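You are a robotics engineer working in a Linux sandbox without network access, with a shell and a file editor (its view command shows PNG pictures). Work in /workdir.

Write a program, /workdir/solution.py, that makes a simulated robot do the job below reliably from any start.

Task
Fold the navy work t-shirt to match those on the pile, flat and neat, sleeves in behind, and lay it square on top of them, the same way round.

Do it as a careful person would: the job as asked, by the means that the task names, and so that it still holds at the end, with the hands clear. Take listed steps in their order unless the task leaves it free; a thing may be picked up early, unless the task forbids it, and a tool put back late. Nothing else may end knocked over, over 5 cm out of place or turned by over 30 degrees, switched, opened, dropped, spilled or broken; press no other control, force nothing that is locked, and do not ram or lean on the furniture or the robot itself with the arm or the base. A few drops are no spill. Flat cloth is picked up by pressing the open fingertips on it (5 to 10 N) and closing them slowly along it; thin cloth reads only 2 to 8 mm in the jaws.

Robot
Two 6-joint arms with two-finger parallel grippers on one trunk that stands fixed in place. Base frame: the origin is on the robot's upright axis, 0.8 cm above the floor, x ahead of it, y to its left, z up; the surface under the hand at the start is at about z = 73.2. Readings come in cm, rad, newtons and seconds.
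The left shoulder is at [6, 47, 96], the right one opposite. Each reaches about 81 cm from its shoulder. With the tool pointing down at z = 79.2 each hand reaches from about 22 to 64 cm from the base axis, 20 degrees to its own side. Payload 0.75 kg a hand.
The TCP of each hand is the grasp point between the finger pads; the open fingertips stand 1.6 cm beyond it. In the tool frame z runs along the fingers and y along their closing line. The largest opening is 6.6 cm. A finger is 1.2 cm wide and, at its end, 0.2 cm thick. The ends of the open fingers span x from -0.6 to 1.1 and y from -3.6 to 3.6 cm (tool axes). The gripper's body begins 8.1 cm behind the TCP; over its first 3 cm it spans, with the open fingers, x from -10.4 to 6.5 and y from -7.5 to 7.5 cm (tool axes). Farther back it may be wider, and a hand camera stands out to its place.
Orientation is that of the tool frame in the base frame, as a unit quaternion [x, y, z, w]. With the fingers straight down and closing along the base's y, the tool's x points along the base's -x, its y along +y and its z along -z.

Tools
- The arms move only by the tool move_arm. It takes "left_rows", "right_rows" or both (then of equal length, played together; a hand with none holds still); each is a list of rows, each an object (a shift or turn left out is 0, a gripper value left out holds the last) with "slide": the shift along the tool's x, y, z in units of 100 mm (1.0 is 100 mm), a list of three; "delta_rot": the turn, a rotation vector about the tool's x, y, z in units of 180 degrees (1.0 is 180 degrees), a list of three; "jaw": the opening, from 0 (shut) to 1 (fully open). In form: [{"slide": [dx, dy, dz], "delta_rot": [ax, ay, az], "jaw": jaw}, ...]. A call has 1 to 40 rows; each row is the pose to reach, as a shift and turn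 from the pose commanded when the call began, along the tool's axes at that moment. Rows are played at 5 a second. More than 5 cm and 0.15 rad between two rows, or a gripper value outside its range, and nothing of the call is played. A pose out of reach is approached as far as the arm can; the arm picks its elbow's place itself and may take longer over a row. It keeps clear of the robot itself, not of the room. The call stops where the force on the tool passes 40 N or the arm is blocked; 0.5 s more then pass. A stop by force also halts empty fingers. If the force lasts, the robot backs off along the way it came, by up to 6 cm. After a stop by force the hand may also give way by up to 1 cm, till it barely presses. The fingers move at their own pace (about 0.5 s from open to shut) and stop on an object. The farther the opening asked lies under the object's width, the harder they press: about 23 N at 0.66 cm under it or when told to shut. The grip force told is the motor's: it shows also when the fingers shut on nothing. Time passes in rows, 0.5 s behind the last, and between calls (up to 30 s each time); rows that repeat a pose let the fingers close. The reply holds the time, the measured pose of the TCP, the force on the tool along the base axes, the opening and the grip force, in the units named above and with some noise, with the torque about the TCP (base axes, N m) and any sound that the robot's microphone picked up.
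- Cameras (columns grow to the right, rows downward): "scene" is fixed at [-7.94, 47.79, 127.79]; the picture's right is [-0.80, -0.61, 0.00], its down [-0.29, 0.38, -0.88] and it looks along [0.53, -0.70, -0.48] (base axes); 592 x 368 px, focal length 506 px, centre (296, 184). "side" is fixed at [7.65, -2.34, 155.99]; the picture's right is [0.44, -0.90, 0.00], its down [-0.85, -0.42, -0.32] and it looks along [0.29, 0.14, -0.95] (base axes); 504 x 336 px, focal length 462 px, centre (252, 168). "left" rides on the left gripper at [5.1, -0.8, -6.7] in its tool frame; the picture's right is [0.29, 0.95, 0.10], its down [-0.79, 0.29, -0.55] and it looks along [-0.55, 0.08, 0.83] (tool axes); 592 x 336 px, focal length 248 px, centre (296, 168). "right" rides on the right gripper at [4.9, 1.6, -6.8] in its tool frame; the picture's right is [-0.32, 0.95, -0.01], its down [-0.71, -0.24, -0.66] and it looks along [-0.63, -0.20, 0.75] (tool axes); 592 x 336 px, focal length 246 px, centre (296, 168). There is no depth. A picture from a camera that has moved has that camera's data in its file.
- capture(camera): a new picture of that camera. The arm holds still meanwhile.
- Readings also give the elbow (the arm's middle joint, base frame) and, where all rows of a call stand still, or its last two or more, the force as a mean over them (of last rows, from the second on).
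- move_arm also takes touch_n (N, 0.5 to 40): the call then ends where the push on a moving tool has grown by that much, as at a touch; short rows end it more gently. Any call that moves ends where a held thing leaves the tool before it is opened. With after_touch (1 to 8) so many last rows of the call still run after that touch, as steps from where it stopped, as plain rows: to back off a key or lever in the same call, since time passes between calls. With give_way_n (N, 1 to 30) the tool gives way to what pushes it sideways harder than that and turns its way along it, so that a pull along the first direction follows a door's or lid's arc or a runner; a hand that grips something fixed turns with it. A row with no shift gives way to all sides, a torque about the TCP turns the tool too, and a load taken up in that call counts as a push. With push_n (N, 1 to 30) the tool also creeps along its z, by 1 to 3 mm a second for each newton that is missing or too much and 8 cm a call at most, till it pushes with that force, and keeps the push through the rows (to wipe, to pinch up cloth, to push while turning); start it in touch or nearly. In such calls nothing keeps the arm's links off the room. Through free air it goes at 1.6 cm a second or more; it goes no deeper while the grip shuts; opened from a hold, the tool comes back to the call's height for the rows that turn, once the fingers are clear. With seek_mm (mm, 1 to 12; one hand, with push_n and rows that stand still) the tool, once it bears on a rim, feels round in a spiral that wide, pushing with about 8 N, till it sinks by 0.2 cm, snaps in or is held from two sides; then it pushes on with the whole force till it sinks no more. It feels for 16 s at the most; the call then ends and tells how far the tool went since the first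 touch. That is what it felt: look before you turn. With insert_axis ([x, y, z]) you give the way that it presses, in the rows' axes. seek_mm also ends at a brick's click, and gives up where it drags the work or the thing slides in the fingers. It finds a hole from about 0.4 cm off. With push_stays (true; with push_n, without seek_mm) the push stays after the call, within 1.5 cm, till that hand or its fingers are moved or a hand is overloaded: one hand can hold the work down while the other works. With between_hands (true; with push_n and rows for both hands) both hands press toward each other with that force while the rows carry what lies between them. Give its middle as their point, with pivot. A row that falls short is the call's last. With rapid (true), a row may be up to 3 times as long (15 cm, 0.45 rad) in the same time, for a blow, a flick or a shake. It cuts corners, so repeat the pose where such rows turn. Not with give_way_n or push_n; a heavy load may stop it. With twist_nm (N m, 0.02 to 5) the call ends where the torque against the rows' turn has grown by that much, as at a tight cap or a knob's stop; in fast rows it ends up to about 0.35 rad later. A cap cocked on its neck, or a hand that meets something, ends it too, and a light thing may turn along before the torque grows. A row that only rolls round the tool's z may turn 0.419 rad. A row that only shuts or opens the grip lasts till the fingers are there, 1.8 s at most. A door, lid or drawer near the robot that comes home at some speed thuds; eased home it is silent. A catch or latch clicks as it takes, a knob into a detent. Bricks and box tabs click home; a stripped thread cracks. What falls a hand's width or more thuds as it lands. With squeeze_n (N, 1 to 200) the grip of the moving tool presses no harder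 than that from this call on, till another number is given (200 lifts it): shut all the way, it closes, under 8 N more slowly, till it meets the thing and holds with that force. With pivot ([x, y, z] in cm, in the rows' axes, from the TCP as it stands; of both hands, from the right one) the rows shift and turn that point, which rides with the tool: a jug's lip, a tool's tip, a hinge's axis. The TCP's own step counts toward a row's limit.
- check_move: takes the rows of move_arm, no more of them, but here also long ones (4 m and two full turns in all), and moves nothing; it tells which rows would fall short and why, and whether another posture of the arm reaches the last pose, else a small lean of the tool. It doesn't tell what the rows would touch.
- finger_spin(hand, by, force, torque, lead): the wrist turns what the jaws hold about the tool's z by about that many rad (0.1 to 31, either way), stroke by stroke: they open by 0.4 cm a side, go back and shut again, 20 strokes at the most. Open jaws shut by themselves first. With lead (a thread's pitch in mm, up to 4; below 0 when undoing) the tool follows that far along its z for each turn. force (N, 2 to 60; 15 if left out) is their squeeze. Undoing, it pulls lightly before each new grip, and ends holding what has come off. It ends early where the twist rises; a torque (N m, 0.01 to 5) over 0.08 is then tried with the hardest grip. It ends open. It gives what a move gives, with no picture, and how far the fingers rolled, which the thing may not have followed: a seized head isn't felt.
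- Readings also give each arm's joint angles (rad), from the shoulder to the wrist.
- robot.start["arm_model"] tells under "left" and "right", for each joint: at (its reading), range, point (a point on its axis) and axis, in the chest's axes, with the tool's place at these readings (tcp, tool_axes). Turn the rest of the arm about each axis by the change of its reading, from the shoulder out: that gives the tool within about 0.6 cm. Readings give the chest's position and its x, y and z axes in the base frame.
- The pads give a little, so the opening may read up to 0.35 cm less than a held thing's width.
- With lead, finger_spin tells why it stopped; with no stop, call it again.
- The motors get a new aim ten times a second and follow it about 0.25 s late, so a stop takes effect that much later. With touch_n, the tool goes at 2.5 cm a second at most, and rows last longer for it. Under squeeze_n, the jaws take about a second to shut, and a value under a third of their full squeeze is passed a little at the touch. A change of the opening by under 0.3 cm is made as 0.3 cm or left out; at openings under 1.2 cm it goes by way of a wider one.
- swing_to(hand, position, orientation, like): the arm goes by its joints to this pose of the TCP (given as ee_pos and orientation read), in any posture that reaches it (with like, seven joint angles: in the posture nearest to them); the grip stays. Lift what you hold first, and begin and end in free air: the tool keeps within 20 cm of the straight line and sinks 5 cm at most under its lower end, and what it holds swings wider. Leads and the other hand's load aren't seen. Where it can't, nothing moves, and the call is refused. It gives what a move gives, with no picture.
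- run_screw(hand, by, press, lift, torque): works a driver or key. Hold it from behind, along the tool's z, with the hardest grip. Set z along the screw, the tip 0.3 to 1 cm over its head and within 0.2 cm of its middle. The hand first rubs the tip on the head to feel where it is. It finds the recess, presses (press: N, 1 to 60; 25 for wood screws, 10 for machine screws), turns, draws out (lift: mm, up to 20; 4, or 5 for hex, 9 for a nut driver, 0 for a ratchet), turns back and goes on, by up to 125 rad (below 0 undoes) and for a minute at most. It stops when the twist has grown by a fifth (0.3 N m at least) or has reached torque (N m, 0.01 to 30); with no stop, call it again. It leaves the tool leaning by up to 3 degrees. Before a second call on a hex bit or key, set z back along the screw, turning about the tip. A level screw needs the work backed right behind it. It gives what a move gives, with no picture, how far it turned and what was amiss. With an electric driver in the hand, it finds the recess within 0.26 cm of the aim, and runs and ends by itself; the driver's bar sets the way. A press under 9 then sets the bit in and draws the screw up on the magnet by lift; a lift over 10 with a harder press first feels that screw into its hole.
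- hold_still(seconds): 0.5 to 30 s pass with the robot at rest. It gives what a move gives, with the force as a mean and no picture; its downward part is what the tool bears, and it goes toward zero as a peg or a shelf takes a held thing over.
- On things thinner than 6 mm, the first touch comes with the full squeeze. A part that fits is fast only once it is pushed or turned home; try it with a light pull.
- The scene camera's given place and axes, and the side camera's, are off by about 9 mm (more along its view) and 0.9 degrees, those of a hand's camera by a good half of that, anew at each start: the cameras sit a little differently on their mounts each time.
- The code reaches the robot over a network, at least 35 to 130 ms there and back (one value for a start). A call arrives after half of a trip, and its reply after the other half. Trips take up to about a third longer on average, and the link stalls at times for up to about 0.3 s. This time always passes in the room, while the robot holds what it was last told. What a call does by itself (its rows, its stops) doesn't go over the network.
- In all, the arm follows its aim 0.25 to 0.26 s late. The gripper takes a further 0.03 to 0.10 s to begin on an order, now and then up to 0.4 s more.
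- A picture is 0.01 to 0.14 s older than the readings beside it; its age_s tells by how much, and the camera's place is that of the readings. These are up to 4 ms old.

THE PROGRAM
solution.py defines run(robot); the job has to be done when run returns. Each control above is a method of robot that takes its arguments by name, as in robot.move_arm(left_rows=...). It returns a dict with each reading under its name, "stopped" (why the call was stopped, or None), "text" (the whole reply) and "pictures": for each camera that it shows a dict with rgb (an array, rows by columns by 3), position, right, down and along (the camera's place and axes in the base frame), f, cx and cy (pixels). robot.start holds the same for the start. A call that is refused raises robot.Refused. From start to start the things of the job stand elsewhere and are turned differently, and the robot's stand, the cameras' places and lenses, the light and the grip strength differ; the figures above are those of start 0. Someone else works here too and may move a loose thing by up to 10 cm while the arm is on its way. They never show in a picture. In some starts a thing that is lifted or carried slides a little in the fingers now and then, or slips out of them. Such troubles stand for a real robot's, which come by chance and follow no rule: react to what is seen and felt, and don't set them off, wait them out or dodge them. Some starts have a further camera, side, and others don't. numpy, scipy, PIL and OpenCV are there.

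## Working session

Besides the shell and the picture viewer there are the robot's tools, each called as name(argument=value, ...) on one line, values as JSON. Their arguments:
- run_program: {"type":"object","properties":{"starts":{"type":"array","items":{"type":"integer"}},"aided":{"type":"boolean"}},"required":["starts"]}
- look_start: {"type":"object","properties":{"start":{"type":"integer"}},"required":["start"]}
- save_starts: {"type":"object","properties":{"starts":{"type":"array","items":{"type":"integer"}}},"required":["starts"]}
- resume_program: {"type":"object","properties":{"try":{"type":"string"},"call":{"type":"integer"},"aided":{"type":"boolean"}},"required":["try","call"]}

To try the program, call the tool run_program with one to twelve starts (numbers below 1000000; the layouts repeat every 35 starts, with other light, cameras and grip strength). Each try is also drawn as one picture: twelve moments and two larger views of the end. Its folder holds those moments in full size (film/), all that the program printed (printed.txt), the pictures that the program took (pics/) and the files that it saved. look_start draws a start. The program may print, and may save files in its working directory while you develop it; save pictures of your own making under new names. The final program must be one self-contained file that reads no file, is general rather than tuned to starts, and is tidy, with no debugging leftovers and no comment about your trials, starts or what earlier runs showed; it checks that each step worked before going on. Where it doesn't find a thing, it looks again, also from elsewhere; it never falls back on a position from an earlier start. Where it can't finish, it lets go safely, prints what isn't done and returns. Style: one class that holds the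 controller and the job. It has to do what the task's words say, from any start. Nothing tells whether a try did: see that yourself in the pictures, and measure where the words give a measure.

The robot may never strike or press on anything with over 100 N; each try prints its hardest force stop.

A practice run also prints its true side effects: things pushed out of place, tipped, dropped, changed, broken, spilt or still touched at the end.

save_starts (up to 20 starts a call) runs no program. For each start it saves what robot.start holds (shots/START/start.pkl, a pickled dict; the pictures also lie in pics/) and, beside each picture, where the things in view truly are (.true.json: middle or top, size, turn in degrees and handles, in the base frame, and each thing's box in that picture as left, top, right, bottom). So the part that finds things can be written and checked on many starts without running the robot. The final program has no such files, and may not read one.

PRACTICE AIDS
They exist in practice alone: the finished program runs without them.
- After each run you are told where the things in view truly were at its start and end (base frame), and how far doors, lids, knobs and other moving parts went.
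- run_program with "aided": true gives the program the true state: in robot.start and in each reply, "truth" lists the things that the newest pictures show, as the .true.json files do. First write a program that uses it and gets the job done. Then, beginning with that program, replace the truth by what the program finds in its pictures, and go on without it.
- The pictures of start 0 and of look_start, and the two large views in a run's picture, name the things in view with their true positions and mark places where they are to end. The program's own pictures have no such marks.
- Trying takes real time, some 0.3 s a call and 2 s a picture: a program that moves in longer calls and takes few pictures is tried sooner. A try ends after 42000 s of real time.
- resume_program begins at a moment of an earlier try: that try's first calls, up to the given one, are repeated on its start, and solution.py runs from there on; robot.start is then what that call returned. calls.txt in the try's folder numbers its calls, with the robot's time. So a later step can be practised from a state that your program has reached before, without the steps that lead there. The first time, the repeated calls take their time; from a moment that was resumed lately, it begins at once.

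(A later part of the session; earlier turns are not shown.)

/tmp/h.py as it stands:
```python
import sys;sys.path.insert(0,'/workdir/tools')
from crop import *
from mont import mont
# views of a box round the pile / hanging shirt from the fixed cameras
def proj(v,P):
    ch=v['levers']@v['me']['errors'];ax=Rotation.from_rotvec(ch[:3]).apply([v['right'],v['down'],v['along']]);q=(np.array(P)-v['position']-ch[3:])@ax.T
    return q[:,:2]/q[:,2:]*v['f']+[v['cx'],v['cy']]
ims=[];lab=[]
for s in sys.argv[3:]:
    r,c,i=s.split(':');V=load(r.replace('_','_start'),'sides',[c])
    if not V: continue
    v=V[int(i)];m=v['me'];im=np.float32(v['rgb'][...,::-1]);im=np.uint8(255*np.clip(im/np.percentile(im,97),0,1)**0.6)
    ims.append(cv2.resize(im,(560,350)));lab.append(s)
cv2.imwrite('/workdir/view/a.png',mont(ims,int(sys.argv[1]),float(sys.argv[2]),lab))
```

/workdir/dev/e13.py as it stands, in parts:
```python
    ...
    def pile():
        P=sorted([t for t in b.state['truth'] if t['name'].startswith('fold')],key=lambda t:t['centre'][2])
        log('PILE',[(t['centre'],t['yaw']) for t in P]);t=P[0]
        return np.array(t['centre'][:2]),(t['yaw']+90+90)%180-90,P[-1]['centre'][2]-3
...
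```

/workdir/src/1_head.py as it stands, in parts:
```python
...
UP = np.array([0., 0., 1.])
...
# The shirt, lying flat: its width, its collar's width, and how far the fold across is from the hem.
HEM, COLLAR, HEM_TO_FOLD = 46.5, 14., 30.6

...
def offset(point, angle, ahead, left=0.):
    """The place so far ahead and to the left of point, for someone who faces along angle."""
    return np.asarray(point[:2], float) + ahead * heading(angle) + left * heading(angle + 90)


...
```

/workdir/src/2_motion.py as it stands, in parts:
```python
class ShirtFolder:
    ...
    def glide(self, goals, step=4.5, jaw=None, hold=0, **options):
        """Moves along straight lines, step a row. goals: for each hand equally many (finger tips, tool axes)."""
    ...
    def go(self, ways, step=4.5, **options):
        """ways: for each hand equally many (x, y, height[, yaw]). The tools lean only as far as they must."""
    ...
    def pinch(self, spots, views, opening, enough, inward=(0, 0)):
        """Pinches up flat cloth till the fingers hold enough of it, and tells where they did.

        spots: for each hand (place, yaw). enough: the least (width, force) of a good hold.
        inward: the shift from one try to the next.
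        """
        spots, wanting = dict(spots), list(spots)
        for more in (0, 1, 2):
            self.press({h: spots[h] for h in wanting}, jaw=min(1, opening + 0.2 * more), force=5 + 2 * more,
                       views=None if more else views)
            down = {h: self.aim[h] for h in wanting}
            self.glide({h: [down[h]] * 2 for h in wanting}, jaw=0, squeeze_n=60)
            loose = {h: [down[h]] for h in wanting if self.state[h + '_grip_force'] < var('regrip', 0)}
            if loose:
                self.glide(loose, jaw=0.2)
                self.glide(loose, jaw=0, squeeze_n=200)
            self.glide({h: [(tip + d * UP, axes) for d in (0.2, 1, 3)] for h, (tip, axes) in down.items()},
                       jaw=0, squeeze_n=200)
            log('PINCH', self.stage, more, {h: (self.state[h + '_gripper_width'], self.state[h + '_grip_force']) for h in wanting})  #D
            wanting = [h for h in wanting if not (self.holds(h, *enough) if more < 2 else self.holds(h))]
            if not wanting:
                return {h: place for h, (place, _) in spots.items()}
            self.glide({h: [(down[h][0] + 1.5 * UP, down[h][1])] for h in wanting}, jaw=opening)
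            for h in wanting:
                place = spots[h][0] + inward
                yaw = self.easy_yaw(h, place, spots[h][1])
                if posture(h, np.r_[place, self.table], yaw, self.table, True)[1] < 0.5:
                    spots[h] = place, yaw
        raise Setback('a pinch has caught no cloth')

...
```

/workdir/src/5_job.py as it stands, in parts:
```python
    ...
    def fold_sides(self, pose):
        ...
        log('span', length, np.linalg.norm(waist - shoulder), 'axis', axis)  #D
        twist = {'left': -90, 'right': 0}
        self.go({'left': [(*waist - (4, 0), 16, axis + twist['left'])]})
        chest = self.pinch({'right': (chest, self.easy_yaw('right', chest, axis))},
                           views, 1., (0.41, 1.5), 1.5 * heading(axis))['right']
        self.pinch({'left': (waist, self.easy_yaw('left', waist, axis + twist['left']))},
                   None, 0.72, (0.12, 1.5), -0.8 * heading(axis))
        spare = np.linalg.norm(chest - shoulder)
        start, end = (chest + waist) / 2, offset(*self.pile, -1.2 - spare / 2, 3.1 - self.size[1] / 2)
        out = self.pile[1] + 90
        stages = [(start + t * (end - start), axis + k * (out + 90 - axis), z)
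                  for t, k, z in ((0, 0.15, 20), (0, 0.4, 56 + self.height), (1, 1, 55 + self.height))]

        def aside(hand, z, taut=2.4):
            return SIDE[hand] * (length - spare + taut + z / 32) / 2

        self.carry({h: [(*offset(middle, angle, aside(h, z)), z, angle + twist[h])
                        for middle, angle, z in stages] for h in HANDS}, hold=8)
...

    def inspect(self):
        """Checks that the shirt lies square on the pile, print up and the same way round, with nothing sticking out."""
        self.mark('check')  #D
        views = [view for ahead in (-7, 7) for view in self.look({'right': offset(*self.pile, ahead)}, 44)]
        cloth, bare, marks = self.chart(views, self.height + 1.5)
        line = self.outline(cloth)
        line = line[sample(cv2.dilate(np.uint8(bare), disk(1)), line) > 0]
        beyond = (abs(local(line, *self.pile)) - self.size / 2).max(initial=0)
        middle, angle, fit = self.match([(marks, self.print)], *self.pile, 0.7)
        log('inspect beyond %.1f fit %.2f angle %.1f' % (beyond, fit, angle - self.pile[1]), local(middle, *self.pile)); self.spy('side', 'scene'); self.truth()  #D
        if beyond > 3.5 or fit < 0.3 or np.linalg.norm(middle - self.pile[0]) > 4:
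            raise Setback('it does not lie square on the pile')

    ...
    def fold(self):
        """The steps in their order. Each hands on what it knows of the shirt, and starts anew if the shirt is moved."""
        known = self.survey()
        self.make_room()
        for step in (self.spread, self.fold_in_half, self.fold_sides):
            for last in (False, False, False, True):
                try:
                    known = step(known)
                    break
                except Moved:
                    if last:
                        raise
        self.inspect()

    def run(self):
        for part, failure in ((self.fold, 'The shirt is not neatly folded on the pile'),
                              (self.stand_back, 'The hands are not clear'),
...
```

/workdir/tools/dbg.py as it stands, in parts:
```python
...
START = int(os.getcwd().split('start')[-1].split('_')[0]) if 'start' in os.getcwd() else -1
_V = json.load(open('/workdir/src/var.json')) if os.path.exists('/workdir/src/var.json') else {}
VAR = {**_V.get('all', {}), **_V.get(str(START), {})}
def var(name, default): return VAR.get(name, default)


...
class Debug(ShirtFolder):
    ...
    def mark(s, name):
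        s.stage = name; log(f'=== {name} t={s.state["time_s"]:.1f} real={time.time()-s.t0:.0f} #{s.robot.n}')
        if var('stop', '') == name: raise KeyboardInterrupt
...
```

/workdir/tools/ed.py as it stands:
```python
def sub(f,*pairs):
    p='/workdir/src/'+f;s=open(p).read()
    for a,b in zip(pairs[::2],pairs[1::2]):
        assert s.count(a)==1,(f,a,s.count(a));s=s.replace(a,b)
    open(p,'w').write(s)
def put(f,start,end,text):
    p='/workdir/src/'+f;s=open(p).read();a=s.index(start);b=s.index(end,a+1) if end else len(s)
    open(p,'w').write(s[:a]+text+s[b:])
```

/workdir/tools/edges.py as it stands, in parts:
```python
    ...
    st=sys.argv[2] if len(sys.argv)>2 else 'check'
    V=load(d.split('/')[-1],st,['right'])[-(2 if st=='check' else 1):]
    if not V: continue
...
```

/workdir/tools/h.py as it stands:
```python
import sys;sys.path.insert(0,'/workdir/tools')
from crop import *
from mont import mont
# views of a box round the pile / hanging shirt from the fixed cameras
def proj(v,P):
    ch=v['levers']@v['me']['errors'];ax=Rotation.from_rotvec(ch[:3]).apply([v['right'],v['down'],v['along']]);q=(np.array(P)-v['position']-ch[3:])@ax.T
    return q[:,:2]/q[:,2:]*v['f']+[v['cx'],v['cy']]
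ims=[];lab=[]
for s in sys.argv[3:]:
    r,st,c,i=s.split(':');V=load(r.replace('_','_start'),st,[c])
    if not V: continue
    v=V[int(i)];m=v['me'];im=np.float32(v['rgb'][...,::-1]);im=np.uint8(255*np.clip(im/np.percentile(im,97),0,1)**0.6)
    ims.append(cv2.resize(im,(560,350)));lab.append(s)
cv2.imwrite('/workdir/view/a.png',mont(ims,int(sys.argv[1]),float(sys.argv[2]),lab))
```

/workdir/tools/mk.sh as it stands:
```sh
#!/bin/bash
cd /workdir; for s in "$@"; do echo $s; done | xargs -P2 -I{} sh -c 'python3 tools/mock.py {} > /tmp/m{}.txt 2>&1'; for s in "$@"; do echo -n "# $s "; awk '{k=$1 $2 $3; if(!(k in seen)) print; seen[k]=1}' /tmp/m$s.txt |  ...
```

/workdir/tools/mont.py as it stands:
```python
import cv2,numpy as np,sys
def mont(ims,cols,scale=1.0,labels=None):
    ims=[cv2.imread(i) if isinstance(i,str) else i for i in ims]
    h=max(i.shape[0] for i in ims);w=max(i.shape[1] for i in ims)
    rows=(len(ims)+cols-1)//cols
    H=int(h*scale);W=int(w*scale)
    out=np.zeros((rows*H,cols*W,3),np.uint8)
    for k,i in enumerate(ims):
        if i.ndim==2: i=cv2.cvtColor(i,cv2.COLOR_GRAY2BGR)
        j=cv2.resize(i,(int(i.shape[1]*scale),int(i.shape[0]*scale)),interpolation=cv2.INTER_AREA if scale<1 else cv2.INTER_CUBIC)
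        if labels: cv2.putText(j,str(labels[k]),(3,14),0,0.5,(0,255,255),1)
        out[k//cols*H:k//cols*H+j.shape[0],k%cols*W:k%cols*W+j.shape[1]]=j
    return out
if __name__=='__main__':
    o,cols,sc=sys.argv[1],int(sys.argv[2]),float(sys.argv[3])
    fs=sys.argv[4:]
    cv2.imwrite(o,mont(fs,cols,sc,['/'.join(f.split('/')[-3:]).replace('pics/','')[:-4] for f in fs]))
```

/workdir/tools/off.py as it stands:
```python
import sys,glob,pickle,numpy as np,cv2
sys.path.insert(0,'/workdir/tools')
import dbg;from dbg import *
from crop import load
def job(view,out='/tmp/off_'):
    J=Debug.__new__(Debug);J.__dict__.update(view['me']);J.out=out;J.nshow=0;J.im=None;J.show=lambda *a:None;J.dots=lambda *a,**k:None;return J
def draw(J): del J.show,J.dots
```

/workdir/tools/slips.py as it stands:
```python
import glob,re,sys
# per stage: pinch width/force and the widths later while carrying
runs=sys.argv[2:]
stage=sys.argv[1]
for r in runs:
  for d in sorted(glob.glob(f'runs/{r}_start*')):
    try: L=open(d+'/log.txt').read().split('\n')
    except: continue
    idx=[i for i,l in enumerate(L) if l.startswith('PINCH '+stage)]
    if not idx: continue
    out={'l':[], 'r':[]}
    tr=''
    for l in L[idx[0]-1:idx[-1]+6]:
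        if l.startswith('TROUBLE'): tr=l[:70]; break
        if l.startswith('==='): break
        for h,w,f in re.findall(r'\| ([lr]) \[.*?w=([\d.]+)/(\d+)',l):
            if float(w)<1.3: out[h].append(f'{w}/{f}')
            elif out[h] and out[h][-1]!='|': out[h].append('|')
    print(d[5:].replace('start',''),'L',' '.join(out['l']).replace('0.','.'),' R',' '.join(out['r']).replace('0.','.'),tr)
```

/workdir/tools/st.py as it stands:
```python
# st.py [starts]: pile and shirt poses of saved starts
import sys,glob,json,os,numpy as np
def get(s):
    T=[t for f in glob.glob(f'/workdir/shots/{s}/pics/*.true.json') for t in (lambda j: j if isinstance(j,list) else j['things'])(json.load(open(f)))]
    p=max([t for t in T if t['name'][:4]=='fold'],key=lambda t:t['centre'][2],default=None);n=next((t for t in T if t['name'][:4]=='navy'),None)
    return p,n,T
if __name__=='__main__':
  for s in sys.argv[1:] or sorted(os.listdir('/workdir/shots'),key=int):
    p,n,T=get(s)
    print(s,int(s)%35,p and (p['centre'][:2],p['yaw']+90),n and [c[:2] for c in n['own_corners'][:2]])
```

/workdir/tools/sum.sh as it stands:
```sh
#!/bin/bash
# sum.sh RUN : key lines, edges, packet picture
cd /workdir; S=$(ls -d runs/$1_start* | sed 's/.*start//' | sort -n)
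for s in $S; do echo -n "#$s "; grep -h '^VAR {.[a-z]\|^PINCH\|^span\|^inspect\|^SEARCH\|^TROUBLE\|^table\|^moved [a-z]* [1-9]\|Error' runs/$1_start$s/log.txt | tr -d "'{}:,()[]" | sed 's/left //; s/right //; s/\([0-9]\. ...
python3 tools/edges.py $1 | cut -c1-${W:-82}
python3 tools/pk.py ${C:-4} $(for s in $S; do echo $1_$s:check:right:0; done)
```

View /workdir/view/b.png

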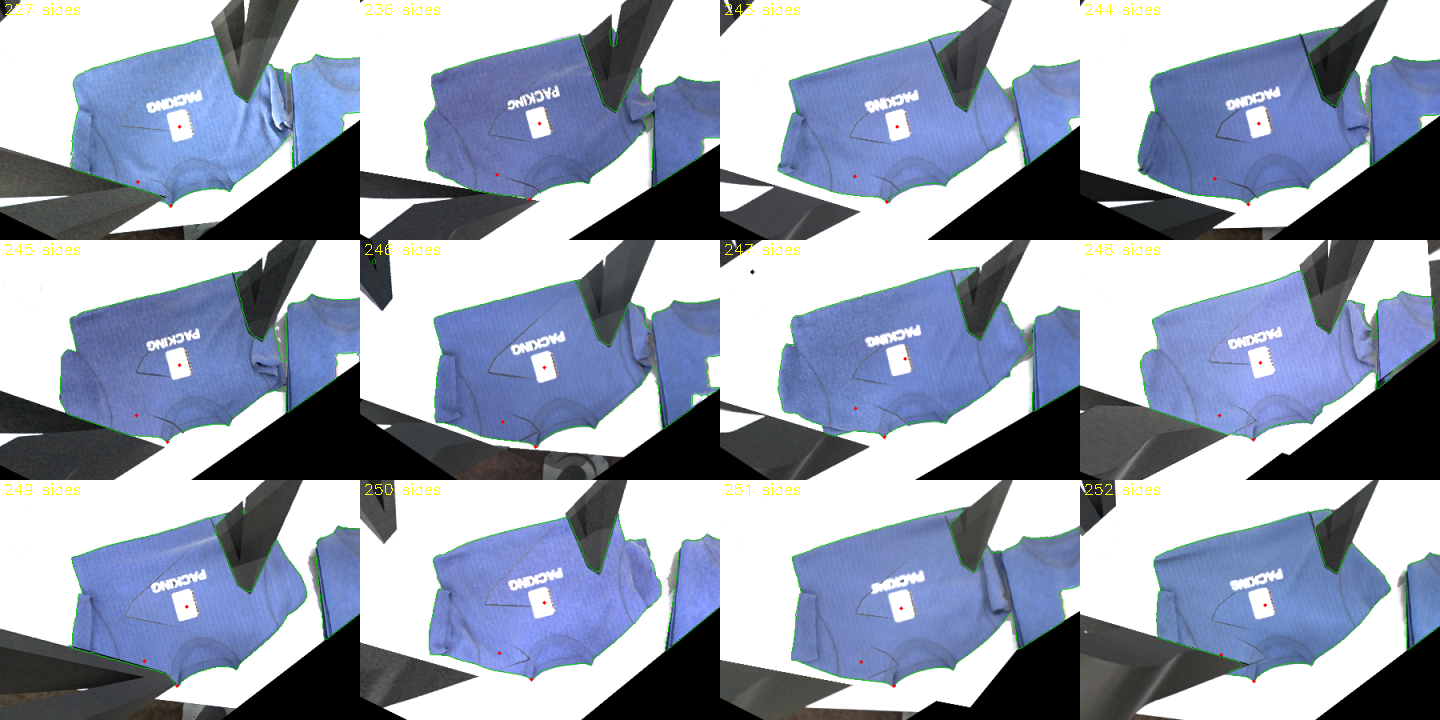

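```bash
cd /workdir && python3 tools/h.py 4 0.7 043_236:sides:scene:0 043_252:sides:scene:0 043_250:sides:scene:0 043_244:sides:scene:0 043_236:sides:scene:1 043_252:sides:scene:1 043_250:sides:scene:1 043_244:sides:scene:1 043_243:sides:scene:0 043_248:sides:scene:0 043_245:sides:scene:0 043_227:sides:scene:0 043_243:sides:scene:1 043_248:sides:scene:1 043_245:sides:scene:1 043_227:sides:scene:1
```

```text
(no output)
```

View /workdir/view/a.png

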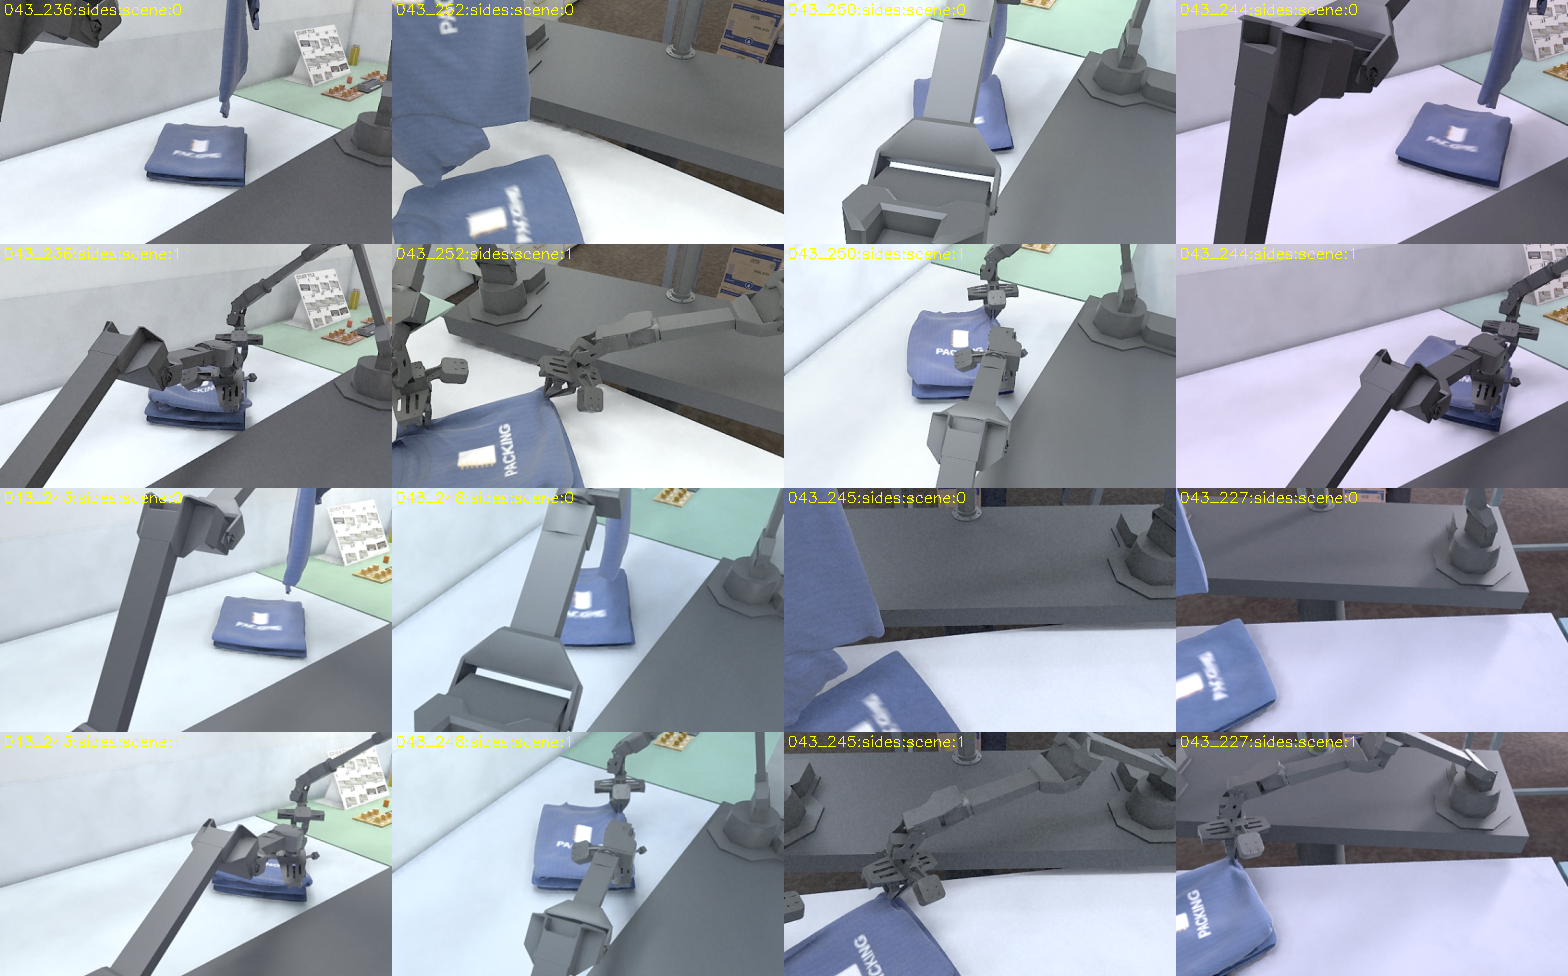

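```bash
cd /workdir && python3 - <<'EOF'
import sys,json; sys.path.insert(0,'tools')
from ed import *
put('2_motion.py',"            loose = {h","            self.glide({h: [(tip + d * UP, axes) for d in (0.2","")
sub('1_head.py','46.5, 14., 30.6','46.5, 14., 30.1')
sub('5_job.py',"3.1 - self.size[1] / 2","3.4 - self.size[1] / 2","out = self.pile[1] + 90","out = self.pile[1] + 91.5",
"    def inspect(self):\n",'''    def pat(self):
        """Pats the folds along both sides flat."""
        self.mark('pat')  #D
        way = [(*offset(*self.pile, ahead * side, (self.size[1] / 2 - var('in', 3)) * side), self.height + z, self.pile[1] + 90)
               for side in (-1, 1) for ahead in np.array([-11, 0, 11]) - 2 * side for z in (10, 1.2, 1.1, 10)]
        self.go({'right': way}, jaw=1)

    def inspect(self, stage='check'):
''',"self.mark('check')","self.mark(stage)","        self.inspect()\n","        self.inspect()\n        self.pat()\n        self.inspect('check2')\n")
S=[253,254,255,257,258,260,261,262,263,265,266,267]
json.dump({str(s):{'in':(3,4.5)[i%2]} for i,s in enumerate(S)},open('src/var.json','w'))
EOF
sed -i "s/(2 if st=='check' else 1)/(2 if st[:5]=='check' else 1)/" tools/edges.py
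tools/build.sh; python3 tools/st.py 253 254 255 257 258 260 261 262 263 265 266 267; W=200 tools/mk.sh 3
```

```text
253 8 ([51.4, -47.4], 9.0) [[26.3, -18.4], [31.5, 10.8]]
254 9 ([52.0, -32.7], 8.0) [[34.5, -5.5], [22.4, 21.6]]
255 10 ([43.2, -44.3], -4.0) [[20.6, -8.1], [29.1, 20.3]]
257 12 ([51.3, -41.2], 25.0) [[37.0, -11.6], [28.3, 16.7]]
258 13 ([58.7, -34.9], -5.0) [[35.7, -5.3], [34.6, 24.4]]
260 15 ([52.2, -41.1], -3.0) [[30.9, -12.8], [29.1, 16.8]]
261 16 ([40.6, -34.7], 5.0) [[31.0, -9.8], [24.8, 19.2]]
262 17 ([53.8, -30.8], 3.0) [[34.6, 6.3], [32.1, 35.9]]
263 18 None [[26.6, -7.8], [26.7, 21.9]]
265 20 ([55.4, -36.9], -15.0) [[35.4, -10.6], [32.9, 19.0]]
266 21 ([50.0, -52.7], -6.0) [[23.5, -23.9], [20.9, 5.7]]
267 22 ([47.2, -30.8], -4.0) [[32.9, -1.6], [23.5, 26.5]]
# 3   File "/workdir/tools/dbg.py", line 944, in run
    part()
    ~~~~^^
    self.inspect('check2')
    ~~~~~~~~~~~~^^^^^^^^^^
TypeError: <lambda>() takes 1 positional argument but 2 were given
```

run_program(starts=[253,254,255,257,258,260,261,262,263,265,266,267], aided=true)

```text
start 253: the program ran to its end; ended at 212 s after 142 calls; force stops 0; side effects: none; picture: runs/044_start253/film.png
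truly, at the start (base frame, cm): navy work t-shirt middle [42.5, -7.3, 74.7], its own corners (two of the hem, then the upper outer ends) [[26.3, -18.4, 73.2], [31.5, 10.8, 73.4], [54.9, 13.5, 73.4], [40.2, -26.3, 75.4]], the middle of its top edge [56.2, -7.0, 73.8], 32% lying open; folded work t-shirt middle [51.4, -47.4, 75.9], turned -81.0 degrees; folded work t-shirt middle [51.7, -47.9, 73.9], turned -84.0 degrees
truly, at the end (base frame, cm): navy work t-shirt middle [67.8, -55.6, 80.2], its own corners (two of the hem, then the upper outer ends) [[70.3, -61.7, 73.2], [73.9, -53.9, 82.1], [69.0, -62.2, 80.9], [72.9, -56.2, 73.4]], the middle of its top edge [74.7, -56.2, 80.8], 10% lying open; folded work t-shirt middle [52.4, -48.2, 75.9], turned -81.0 degrees; folded work t-shirt middle [53.6, -47.6, 73.9], turned -86.0 degrees
The shirt is not neatly folded on the pile: a move ended early (stopped in row 37 (left hand): the held thing left the tool; the commanded pose is now the measured one).

start 254: the program ran to its end; ended at 259 s after 175 calls; force stops 0; side effects: none; picture: runs/044_start254/film.png
truly, at the start (base frame, cm): navy work t-shirt middle [41.7, 12.8, 76.0], its own corners (two of the hem, then the upper outer ends) [[34.5, -5.5, 74.5], [22.4, 21.6, 74.7], [40.2, 37.0, 74.7], [50.4, -4.1, 76.7]], the middle of its top edge [52.8, 20.8, 75.1], 32% lying open; folded work t-shirt middle [52.0, -32.7, 77.2], turned -82.0 degrees; folded work t-shirt middle [52.5, -33.0, 75.2], turned -84.0 degrees
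truly, at the end (base frame, cm): navy work t-shirt middle [46.6, -32.0, 79.4], its own corners (two of the hem, then the upper outer ends) [[49.5, -30.9, 79.6], [59.0, -33.9, 78.8], [54.5, -26.9, 80.3], [54.9, -30.5, 78.3]], the middle of its top edge [66.5, -28.6, 78.4], 30% lying open; folded work t-shirt middle [49.8, -31.9, 77.2], turned -81.0 degrees; folded work t-shirt middle [50.1, -32.4, 75.2], turned -81.0 degrees

start 255: the program ran to its end; ended at 221 s after 160 calls; force stops 0; side effects: none; picture: runs/044_start255/film.png
truly, at the start (base frame, cm): navy work t-shirt middle [38.0, 1.0, 75.2], its own corners (two of the hem, then the upper outer ends) [[20.6, -8.1, 73.6], [29.1, 20.3, 73.9], [52.7, 20.4, 73.9], [33.6, -17.5, 75.9]], the middle of its top edge [51.6, -0.2, 74.3], 31% lying open; folded work t-shirt middle [43.2, -44.3, 76.4], turned -94.0 degrees; folded work t-shirt middle [43.7, -45.5, 74.3], turned -96.0 degrees
truly, at the end (base frame, cm): navy work t-shirt middle [35.5, -44.8, 78.5], its own corners (two of the hem, then the upper outer ends) [[29.5, -53.0, 77.5], [19.9, -34.9, 73.9], [47.7, -43.4, 78.5], [49.7, -49.7, 77.5]], the middle of its top edge [58.9, -49.4, 77.5], 34% lying open; folded work t-shirt middle [41.8, -46.9, 76.4], turned -97.0 degrees; punch comb middle [47.7, 62.3, 77.0], turned -91.0 degrees
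The shirt is not neatly folded on the pile: it does not lie square on the pile.

start 257: the program ran to its end; ended at 261 s after 169 calls; force stops 0; side effects: none; picture: runs/044_start257/film.png
truly, at the start (base frame, cm): navy work t-shirt middle [46.3, 5.7, 76.6], its own corners (two of the hem, then the upper outer ends) [[37.0, -11.6, 75.1], [28.3, 16.7, 75.3], [47.8, 29.9, 75.3], [53.0, -12.2, 77.3]], the middle of its top edge [58.4, 12.3, 75.7], 32% lying open; folded work t-shirt middle [51.3, -41.2, 77.8], turned -65.0 degrees; folded work t-shirt middle [51.8, -42.2, 75.8], turned -68.0 degrees
truly, at the end (base frame, cm): navy work t-shirt middle [49.3, -42.2, 80.0], its own corners (two of the hem, then the upper outer ends) [[55.7, -36.4, 79.6], [62.7, -41.2, 79.2], [56.0, -35.0, 80.5], [55.5, -38.8, 79.2]], the middle of its top edge [66.7, -34.5, 79.0], 31% lying open; folded work t-shirt middle [52.1, -42.4, 77.8], turned -65.0 degrees; folded work t-shirt middle [52.0, -41.9, 75.8], turned -70.0 degrees

start 258: the program ran to its end; ended at 249 s after 178 calls; force stops 0; side effects: none; picture: runs/044_start258/film.png
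truly, at the start (base frame, cm): navy work t-shirt middle [49.2, 9.0, 76.5], its own corners (two of the hem, then the upper outer ends) [[35.7, -5.3, 74.9], [34.6, 24.4, 75.2], [56.9, 32.0, 75.2], [51.0, -10.0, 77.2]], the middle of its top edge [62.5, 12.3, 75.6], 32% lying open; folded work t-shirt middle [58.7, -34.9, 77.7], turned -95.0 degrees
truly, at the end (base frame, cm): navy work t-shirt middle [56.5, -31.2, 79.6], its own corners (two of the hem, then the upper outer ends) [[64.7, -27.8, 78.8], [68.5, -35.6, 79.1], [65.4, -27.8, 80.2], [62.4, -28.9, 79.1]], the middle of its top edge [76.0, -34.3, 78.9], 32% lying open; folded work t-shirt middle [58.7, -31.6, 77.7], turned -95.0 degrees; folded work t-shirt middle [59.5, -33.0, 75.7], turned -96.0 degrees

start 260: the program ran to its end; ended at 234 s after 159 calls; force stops 0; side effects: none; picture: runs/044_start260/film.png
truly, at the start (base frame, cm): navy work t-shirt middle [44.0, 1.8, 76.0], its own corners (two of the hem, then the upper outer ends) [[30.9, -12.8, 74.4], [29.1, 16.8, 74.7], [51.2, 25.0, 74.7], [46.3, -17.1, 76.7]], the middle of its top edge [57.3, 5.4, 75.1], 32% lying open; folded work t-shirt middle [52.2, -41.1, 77.2], turned -93.0 degrees; folded work t-shirt middle [52.7, -42.3, 75.2], turned -95.0 degrees
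truly, at the end (base frame, cm): navy work t-shirt middle [51.6, -38.1, 79.2], its own corners (two of the hem, then the upper outer ends) [[64.0, -30.4, 79.0], [63.7, -42.5, 78.3], [57.3, -38.4, 80.0], [60.1, -37.8, 78.4]], the middle of its top edge [69.8, -40.2, 78.3], 31% lying open; folded work t-shirt middle [51.8, -39.4, 77.2], turned -92.0 degrees; folded work t-shirt middle [53.1, -40.9, 75.2], turned -92.0 degrees

start 261: the program ran to its end; ended at 255 s after 176 calls; force stops 0; side effects: none; picture: runs/044_start261/film.png
truly, at the start (base frame, cm): navy work t-shirt middle [41.8, 6.7, 76.3], its own corners (two of the hem, then the upper outer ends) [[31.0, -9.8, 74.7], [24.8, 19.2, 75.0], [45.4, 30.7, 75.0], [46.9, -11.7, 77.0]], the middle of its top edge [54.3, 12.2, 75.4], 32% lying open; folded work t-shirt middle [40.6, -34.7, 77.5], turned -85.0 degrees; folded work t-shirt middle [41.1, -34.8, 75.5], turned -87.0 degrees
truly, at the end (base frame, cm): navy work t-shirt middle [37.2, -34.3, 79.6], its own corners (two of the hem, then the upper outer ends) [[46.4, -31.6, 78.6], [50.6, -39.0, 79.3], [46.6, -32.1, 79.3], [44.6, -34.0, 78.6]], the middle of its top edge [55.1, -30.9, 78.8], 30% lying open; folded work t-shirt middle [38.8, -34.0, 77.5], turned -80.0 degrees; folded work t-shirt middle [39.2, -34.2, 75.5], turned -82.0 degrees

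start 262: the program ran to its end; ended at 234 s after 166 calls; force stops 0; side effects: none; picture: runs/044_start262/film.png
truly, at the start (base frame, cm): navy work t-shirt middle [47.4, 21.2, 76.5], its own corners (two of the hem, then the upper outer ends) [[34.6, 6.3, 74.9], [32.1, 35.9, 75.2], [54.0, 44.6, 75.2], [50.1, 2.3, 77.2]], the middle of its top edge [60.5, 25.1, 75.6], 32% lying open; folded work t-shirt middle [53.8, -30.8, 77.7], turned -87.0 degrees
truly, at the end (base frame, cm): navy work t-shirt middle [51.4, -32.2, 79.9], its own corners (two of the hem, then the upper outer ends) [[61.4, -29.1, 79.4], [63.2, -36.6, 79.2], [58.8, -27.7, 81.0], [59.5, -30.4, 78.8]], the middle of its top edge [69.8, -30.6, 78.8], 29% lying open; folded work t-shirt middle [53.1, -33.0, 77.7], turned -86.0 degrees; folded work t-shirt middle [54.1, -34.4, 75.7], turned -89.0 degrees

start 263: the program ran to its end; ended at 243 s after 168 calls; force stops 0; side effects: none; picture: runs/044_start263/film.png
truly, at the start (base frame, cm): navy work t-shirt middle [40.7, 5.9, 76.6], its own corners (two of the hem, then the upper outer ends) [[26.6, -7.8, 75.1], [26.7, 21.9, 75.4], [49.3, 28.6, 75.4], [41.7, -13.1, 77.4]], the middle of its top edge [54.1, 8.6, 75.8], 32% lying open
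truly, at the end (base frame, cm): navy work t-shirt middle [45.3, -43.9, 79.9], its own corners (two of the hem, then the upper outer ends) [[56.1, -36.7, 79.0], [57.4, -48.5, 80.1], [52.2, -43.3, 80.2], [52.9, -43.5, 78.9]], the middle of its top edge [64.2, -45.0, 79.0], 31% lying open; folded work t-shirt middle [46.3, -44.3, 77.9], turned -90.0 degrees; folded work t-shirt middle [47.5, -44.9, 75.8], turned -90.0 degrees

start 265: the program ran to its end; ended at 232 s after 164 calls; force stops 0; side effects: none; picture: runs/044_start265/film.png
truly, at the start (base frame, cm): navy work t-shirt middle [48.2, 4.3, 76.4], its own corners (two of the hem, then the upper outer ends) [[35.4, -10.6, 74.8], [32.9, 19.0, 75.1], [54.9, 27.7, 75.1], [50.9, -14.5, 77.1]], the middle of its top edge [61.3, 8.2, 75.5], 32% lying open; folded work t-shirt middle [55.4, -36.9, 77.6], turned -105.0 degrees; folded work t-shirt middle [55.5, -36.9, 75.5], turned -108.0 degrees
truly, at the end (base frame, cm): navy work t-shirt middle [55.8, -33.9, 79.6], its own corners (two of the hem, then the upper outer ends) [[64.6, -34.1, 79.2], [66.8, -47.6, 79.2], [64.2, -34.8, 79.8], [63.1, -34.7, 79.4]], the middle of its top edge [74.2, -39.6, 78.8], 32% lying open; folded work t-shirt middle [56.9, -35.4, 77.6], turned -108.0 degrees; folded work t-shirt middle [57.5, -35.7, 75.5], turned -109.0 degrees

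start 266: the program ran to its end; ended at 254 s after 171 calls; force stops 0; side effects: none; picture: runs/044_start266/film.png
truly, at the start (base frame, cm): navy work t-shirt middle [36.2, -8.9, 74.7], its own corners (two of the hem, then the upper outer ends) [[23.5, -23.9, 73.2], [20.9, 5.7, 73.4], [42.7, 14.4, 73.4], [39.0, -27.8, 75.4]], the middle of its top edge [49.3, -5.0, 73.8], 32% lying open; folded work t-shirt middle [50.0, -52.7, 75.9], turned -96.0 degrees; folded work t-shirt middle [50.4, -54.1, 73.9], turned -99.0 degrees
truly, at the end (base frame, cm): navy work t-shirt middle [46.1, -51.9, 78.1], its own corners (two of the hem, then the upper outer ends) [[54.5, -48.2, 77.9], [58.5, -56.2, 77.5], [55.3, -48.8, 78.1], [51.8, -50.5, 77.2]], the middle of its top edge [65.6, -53.6, 77.1], 31% lying open; folded work t-shirt middle [47.7, -52.1, 75.9], turned -95.0 degrees; folded work t-shirt middle [48.7, -53.4, 73.9], turned -95.0 degrees

start 267: the program ran to its end; ended at 296 s after 192 calls; force stops 0; side effects: none; picture: runs/044_start267/film.png
truly, at the start (base frame, cm): navy work t-shirt middle [41.8, 15.9, 76.0], its own corners (two of the hem, then the upper outer ends) [[32.9, -1.6, 74.4], [23.5, 26.5, 74.7], [42.7, 40.2, 74.7], [48.9, -1.8, 76.7]], the middle of its top edge [53.7, 22.8, 75.1], 32% lying open; folded work t-shirt middle [47.2, -30.8, 77.2], turned -94.0 degrees; folded work t-shirt middle [47.6, -32.0, 75.1], turned -96.0 degrees
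truly, at the end (base frame, cm): navy work t-shirt middle [43.6, -28.8, 79.3], its own corners (two of the hem, then the upper outer ends) [[52.5, -25.0, 78.7], [55.4, -35.3, 79.4], [52.0, -24.2, 79.4], [50.0, -29.0, 78.2]], the middle of its top edge [63.1, -29.3, 78.3], 31% lying open; folded work t-shirt middle [45.4, -29.3, 77.2], turned -92.0 degrees; folded work t-shirt middle [46.5, -30.9, 75.1], turned -94.0 degrees
```

```bash
cd /workdir && cp -r src old/src_044; tools/sum.sh 044 2>&1 | cut -c1-200; python3 tools/edges.py 044 check2 | tail -n 2 | cut -c1-82; python3 tools/tru.py 044; for d in runs/044_start*; do sed -n '/=== check/,$p' $d/log.txt | grep -o 'top_z=[0-9.]*' | tr '\n' ' '; echo $d; done | sed 's/top_z=//g; s/runs.044_start/#/' | tr '\n' ';'; python3 tools/slips.py sides 044 | grep 253
```

```text
#253 VAR in 3;edge 18.82;spr 0 0.17/32 0.23/33;hal 0 0.43/10 0.33/25;len 27.90 axis 14.04;sid 0 0.59/24;sid 0 0.46/7;TROUBLE a move ended early stopped in row 37 hand the held thing left the tool; the
#254 VAR in 4.5;edge 17.91;spr 0 0.22/33 0.17/33;hal 0 0.43/6 0.41/10;len 27.55 axis 12.76;sid 0 0.74/5;sid 0 0.38/33;bey 2.7;bey 2.3;
#255 VAR in 3;edge 17.08;spr 0 0.18/24 0.27/24;hal 0 0.36/25 0.45/16;len 29.37 axis 17.04;sid 0 0.42/7;sid 0 0.36/24;bey 5.8;TROUBLE it does not lie square on the pile;
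#257 VAR in 4.5;edge 22.36;spr 0 0.22/32 0.25/32;hal 0 0.31/33 0.31/32;len 28.95 axis 18.78;sid 0 0.59/21;sid 0 0.39/32;bey 3.3;bey 3.0;
#258 VAR in 3;edge 27.31;spr 0 0.24/21 0.42/5;spr 1 0.42/20;hal 0 0.38/21 0.36/21;len 29.43 axis 19.10;sid 0 0.66/14;sid 0 0.44/21;bey 2.3;bey 2.2;
#260 VAR in 4.5;edge 20.35;spr 0 0.28/21 0.18/20;hal 0 0.42/6 0.43/12;len 28.15 axis 17.16;sid 0 0.74/13;sid 0 0.36/20;bey 3.0;bey 2.8;
#261 VAR in 3;edge 17.13;spr 0 0.24/25 0.16/24;hal 0 0.4/25 0.36/25;len 26.58 axis 15.63;sid 0 0.56/18;sid 0 0.32/25;bey 1.8;bey 1.3;
#262 VAR in 4.5;edge 23.74;spr 0 0.22/26 0.32/25;hal 0 0.32/26 0.32/25;len 30.26 axis 15.94;sid 0 0.5/27;sid 0 0.43/25;bey 2.2;bey 1.9;
#263 VAR in 3;edge 19.4 ;spr 0 0.26/25 0.2/25;hal 0 0.4/26 0.44/7;len 29.29 axis 20.00;sid 0 0.75/15;sid 0 0.4/26;bey 3.0;bey 2.9;
#265 VAR in 4.5;edge 24.62;spr 0 0.19/33 0.27/6;spr 1 0.34/33;hal 0 0.34/32 0.32/32;len 26.51 axis 17.16;sid 0 0.68/16;sid 0 0.39/33;bey 2.9;bey 2.7;
#266 VAR in 3;edge 16.46;spr 0 0.22/33 0.19/32;hal 0 0.37/24 0.28/22;len 28.97 axis 14.94;sid 0 0.5/32;sid 0 0.37/32;bey 1.9;bey 1.6;
#267 VAR in 4.5;edge 21.02;spr 0 0.28/29 0.24/29;hal 0 0.38/10 0.42/6;len 29.79 axis 17.46;sid 0 0.64/21;sid 0 0.4/29;bey 2.6;bey 2.2;
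      left(col mid fold)  right(col mid fold) bottom(l r) tips(l r) print x y a | 
 254  13.6  14.3  14.1 -14.3 -14.3 -15.0 -21.1 -17.8  17.7  18.8   0.9   0.3   3.8
 255  14.9  15.9   nan -14.8 -14.5   nan -23.5   nan  18.6  18.6   1.9   1.6   2.5
 257  14.3  15.1  15.1 -15.4 -15.1   nan -19.6 -18.0  18.2  18.3   1.9   1.4  -2.0
 258  12.8  14.4  15.7 -14.3 -14.4   nan -19.0 -18.0  18.1  18.8   0.9  -1.7   2.2
 260  15.5  16.1  16.0 -14.1 -14.2   nan -17.6 -17.8  17.6  17.0   0.7  -0.1  -2.7
 261  13.2  14.2  14.9 -15.4 -15.1 -14.7 -19.5 -18.1  17.6  16.7   0.7   0.6  -4.2
 262  14.4  15.3  15.6 -14.8 -14.8 -14.8 -20.0 -18.5  17.4  17.5   0.8   1.0   1.4
 263  16.4  16.4  15.8 -14.1 -14.1 -14.3 -17.8 -17.5  18.6  17.9   1.7   0.7  -5.7
 265  16.2  16.5  16.3 -13.7 -13.9   nan -19.7 -17.1  18.4  18.9   1.1   1.6   1.7
 266  15.1  15.3  15.1 -14.4   nan   nan -20.8 -18.0  18.0  18.1   0.7  -1.0   3.9
 267  15.1  15.8  15.2 -13.8 -13.7   nan -20.2 -17.7  18.4  18.5   1.6  -0.7   4.9
mean  14.9  15.3  15.4 -14.3 -14.4 -14.7 -19.7 -17.9  18.1  18.3   0.9   0.6   1.7
 std   1.1   0.8   0.6   0.6   0.5   0.2   1.5   0.4   0.4   0.7   0.5   1.0   3.4
mean  14.7  15.1  15.2 -14.3 -14.3 -14.8 -19.2 -17.9  18.1  18.2   0.8   0.4   1.6
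 std   1.2   0.8   0.6   0.6   0.5   0.2   1.0   0.4   0.4   0.7   0.5   1.0   3.1
 254  16.0  11.1 -19.0  12.3 -16.9 -14.8  15.6 -14.8  17.0   0.6  -3.2   0.4   5.1  -0.1   1.0   8.8  -3.4
 255  16.8  11.7 -24.5  11.6 -20.3 -13.4  15.4 -13.5  17.3  -0.4  -6.5   1.3   7.7 -11.5  -7.6 -23.2   9.2
 257  14.6  14.9 -20.7  12.9 -18.2 -13.0  15.8 -12.5  16.6   1.0  -2.5   1.4   4.8   5.8   3.9  10.1  -3.4
 258  15.4  11.6 -18.6  16.1 -17.2 -15.7  16.0 -15.7  17.5  -1.2  -2.2   0.2   4.3   5.6   4.3  10.1  -3.1
 260  16.8  14.3 -15.5  14.9 -16.6 -13.2  15.0 -14.6  18.0  -0.2  -0.2   1.3   4.7  11.9   9.4  12.0  -2.7
 261  15.7  13.7 -18.1  13.0 -16.8 -13.8  14.5 -13.8  16.6   0.2  -1.6  -0.0   5.2   7.9   1.0  10.8  -7.0
 262  16.1  13.8 -17.3  13.0 -17.1 -13.5  14.3 -13.0  16.8   1.2  -1.6   0.9   5.5   8.6   3.3   9.8  -4.3
 263  14.3  16.2 -17.4  13.2 -16.8 -14.6  16.6 -14.1  17.9  -0.7  -1.0   0.4   4.4   9.8   7.6  11.1  -4.2
 265  14.8  16.0 -19.9  12.1 -16.2 -14.4  15.8 -14.3  17.8   1.4  -1.5   1.1   4.9   6.9   3.6  13.2  -8.5
 266  15.4  14.5 -18.0  12.3 -16.1 -14.8  16.7 -14.6  18.0   0.1  -1.6   0.1   5.1   6.4   4.5  11.1  -3.1
 267  15.2  14.2 -18.6  12.2 -16.7 -14.9  16.6 -14.2  17.7   0.6  -1.8   0.4   5.7   6.9   4.5  10.2  -5.6
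      topL        botL        botR        topR        neck        centre      top   hemR        hemL
 med  15.4  14.2 -18.6  12.9 -16.8 -14.4  15.8 -14.2  17.5   0.2  -1.6   0.4   5.1   6.9   3.9  10.2  -3.4
 std   0.8   1.6   2.2   1.3   1.1   0.8   0.8   0.8   0.5   0.8   1.6   0.5   0.9   6.0   4.1   9.8   4.3
#253;83.0 82.3 82.3 #254;84.3 84.1 #255;83.3 82.6 82.6 #257;82.8 81.7 82.0 #258;82.5 82.5 81.9 #260;83.8 82.6 82.7 #261;83.7 83.2 83.2 #262;83.1 82.4 82.3 #263;83.0 82.5 82.5 #265;82.0 80.9 81.0 #266;83.5 83.0 82.9 #267;044_253 L .46/7 .46/7 .0/26  R .59/24 .56/23 TROUBLE a move ended early (stopped in row 37 (left hand): the held th
```

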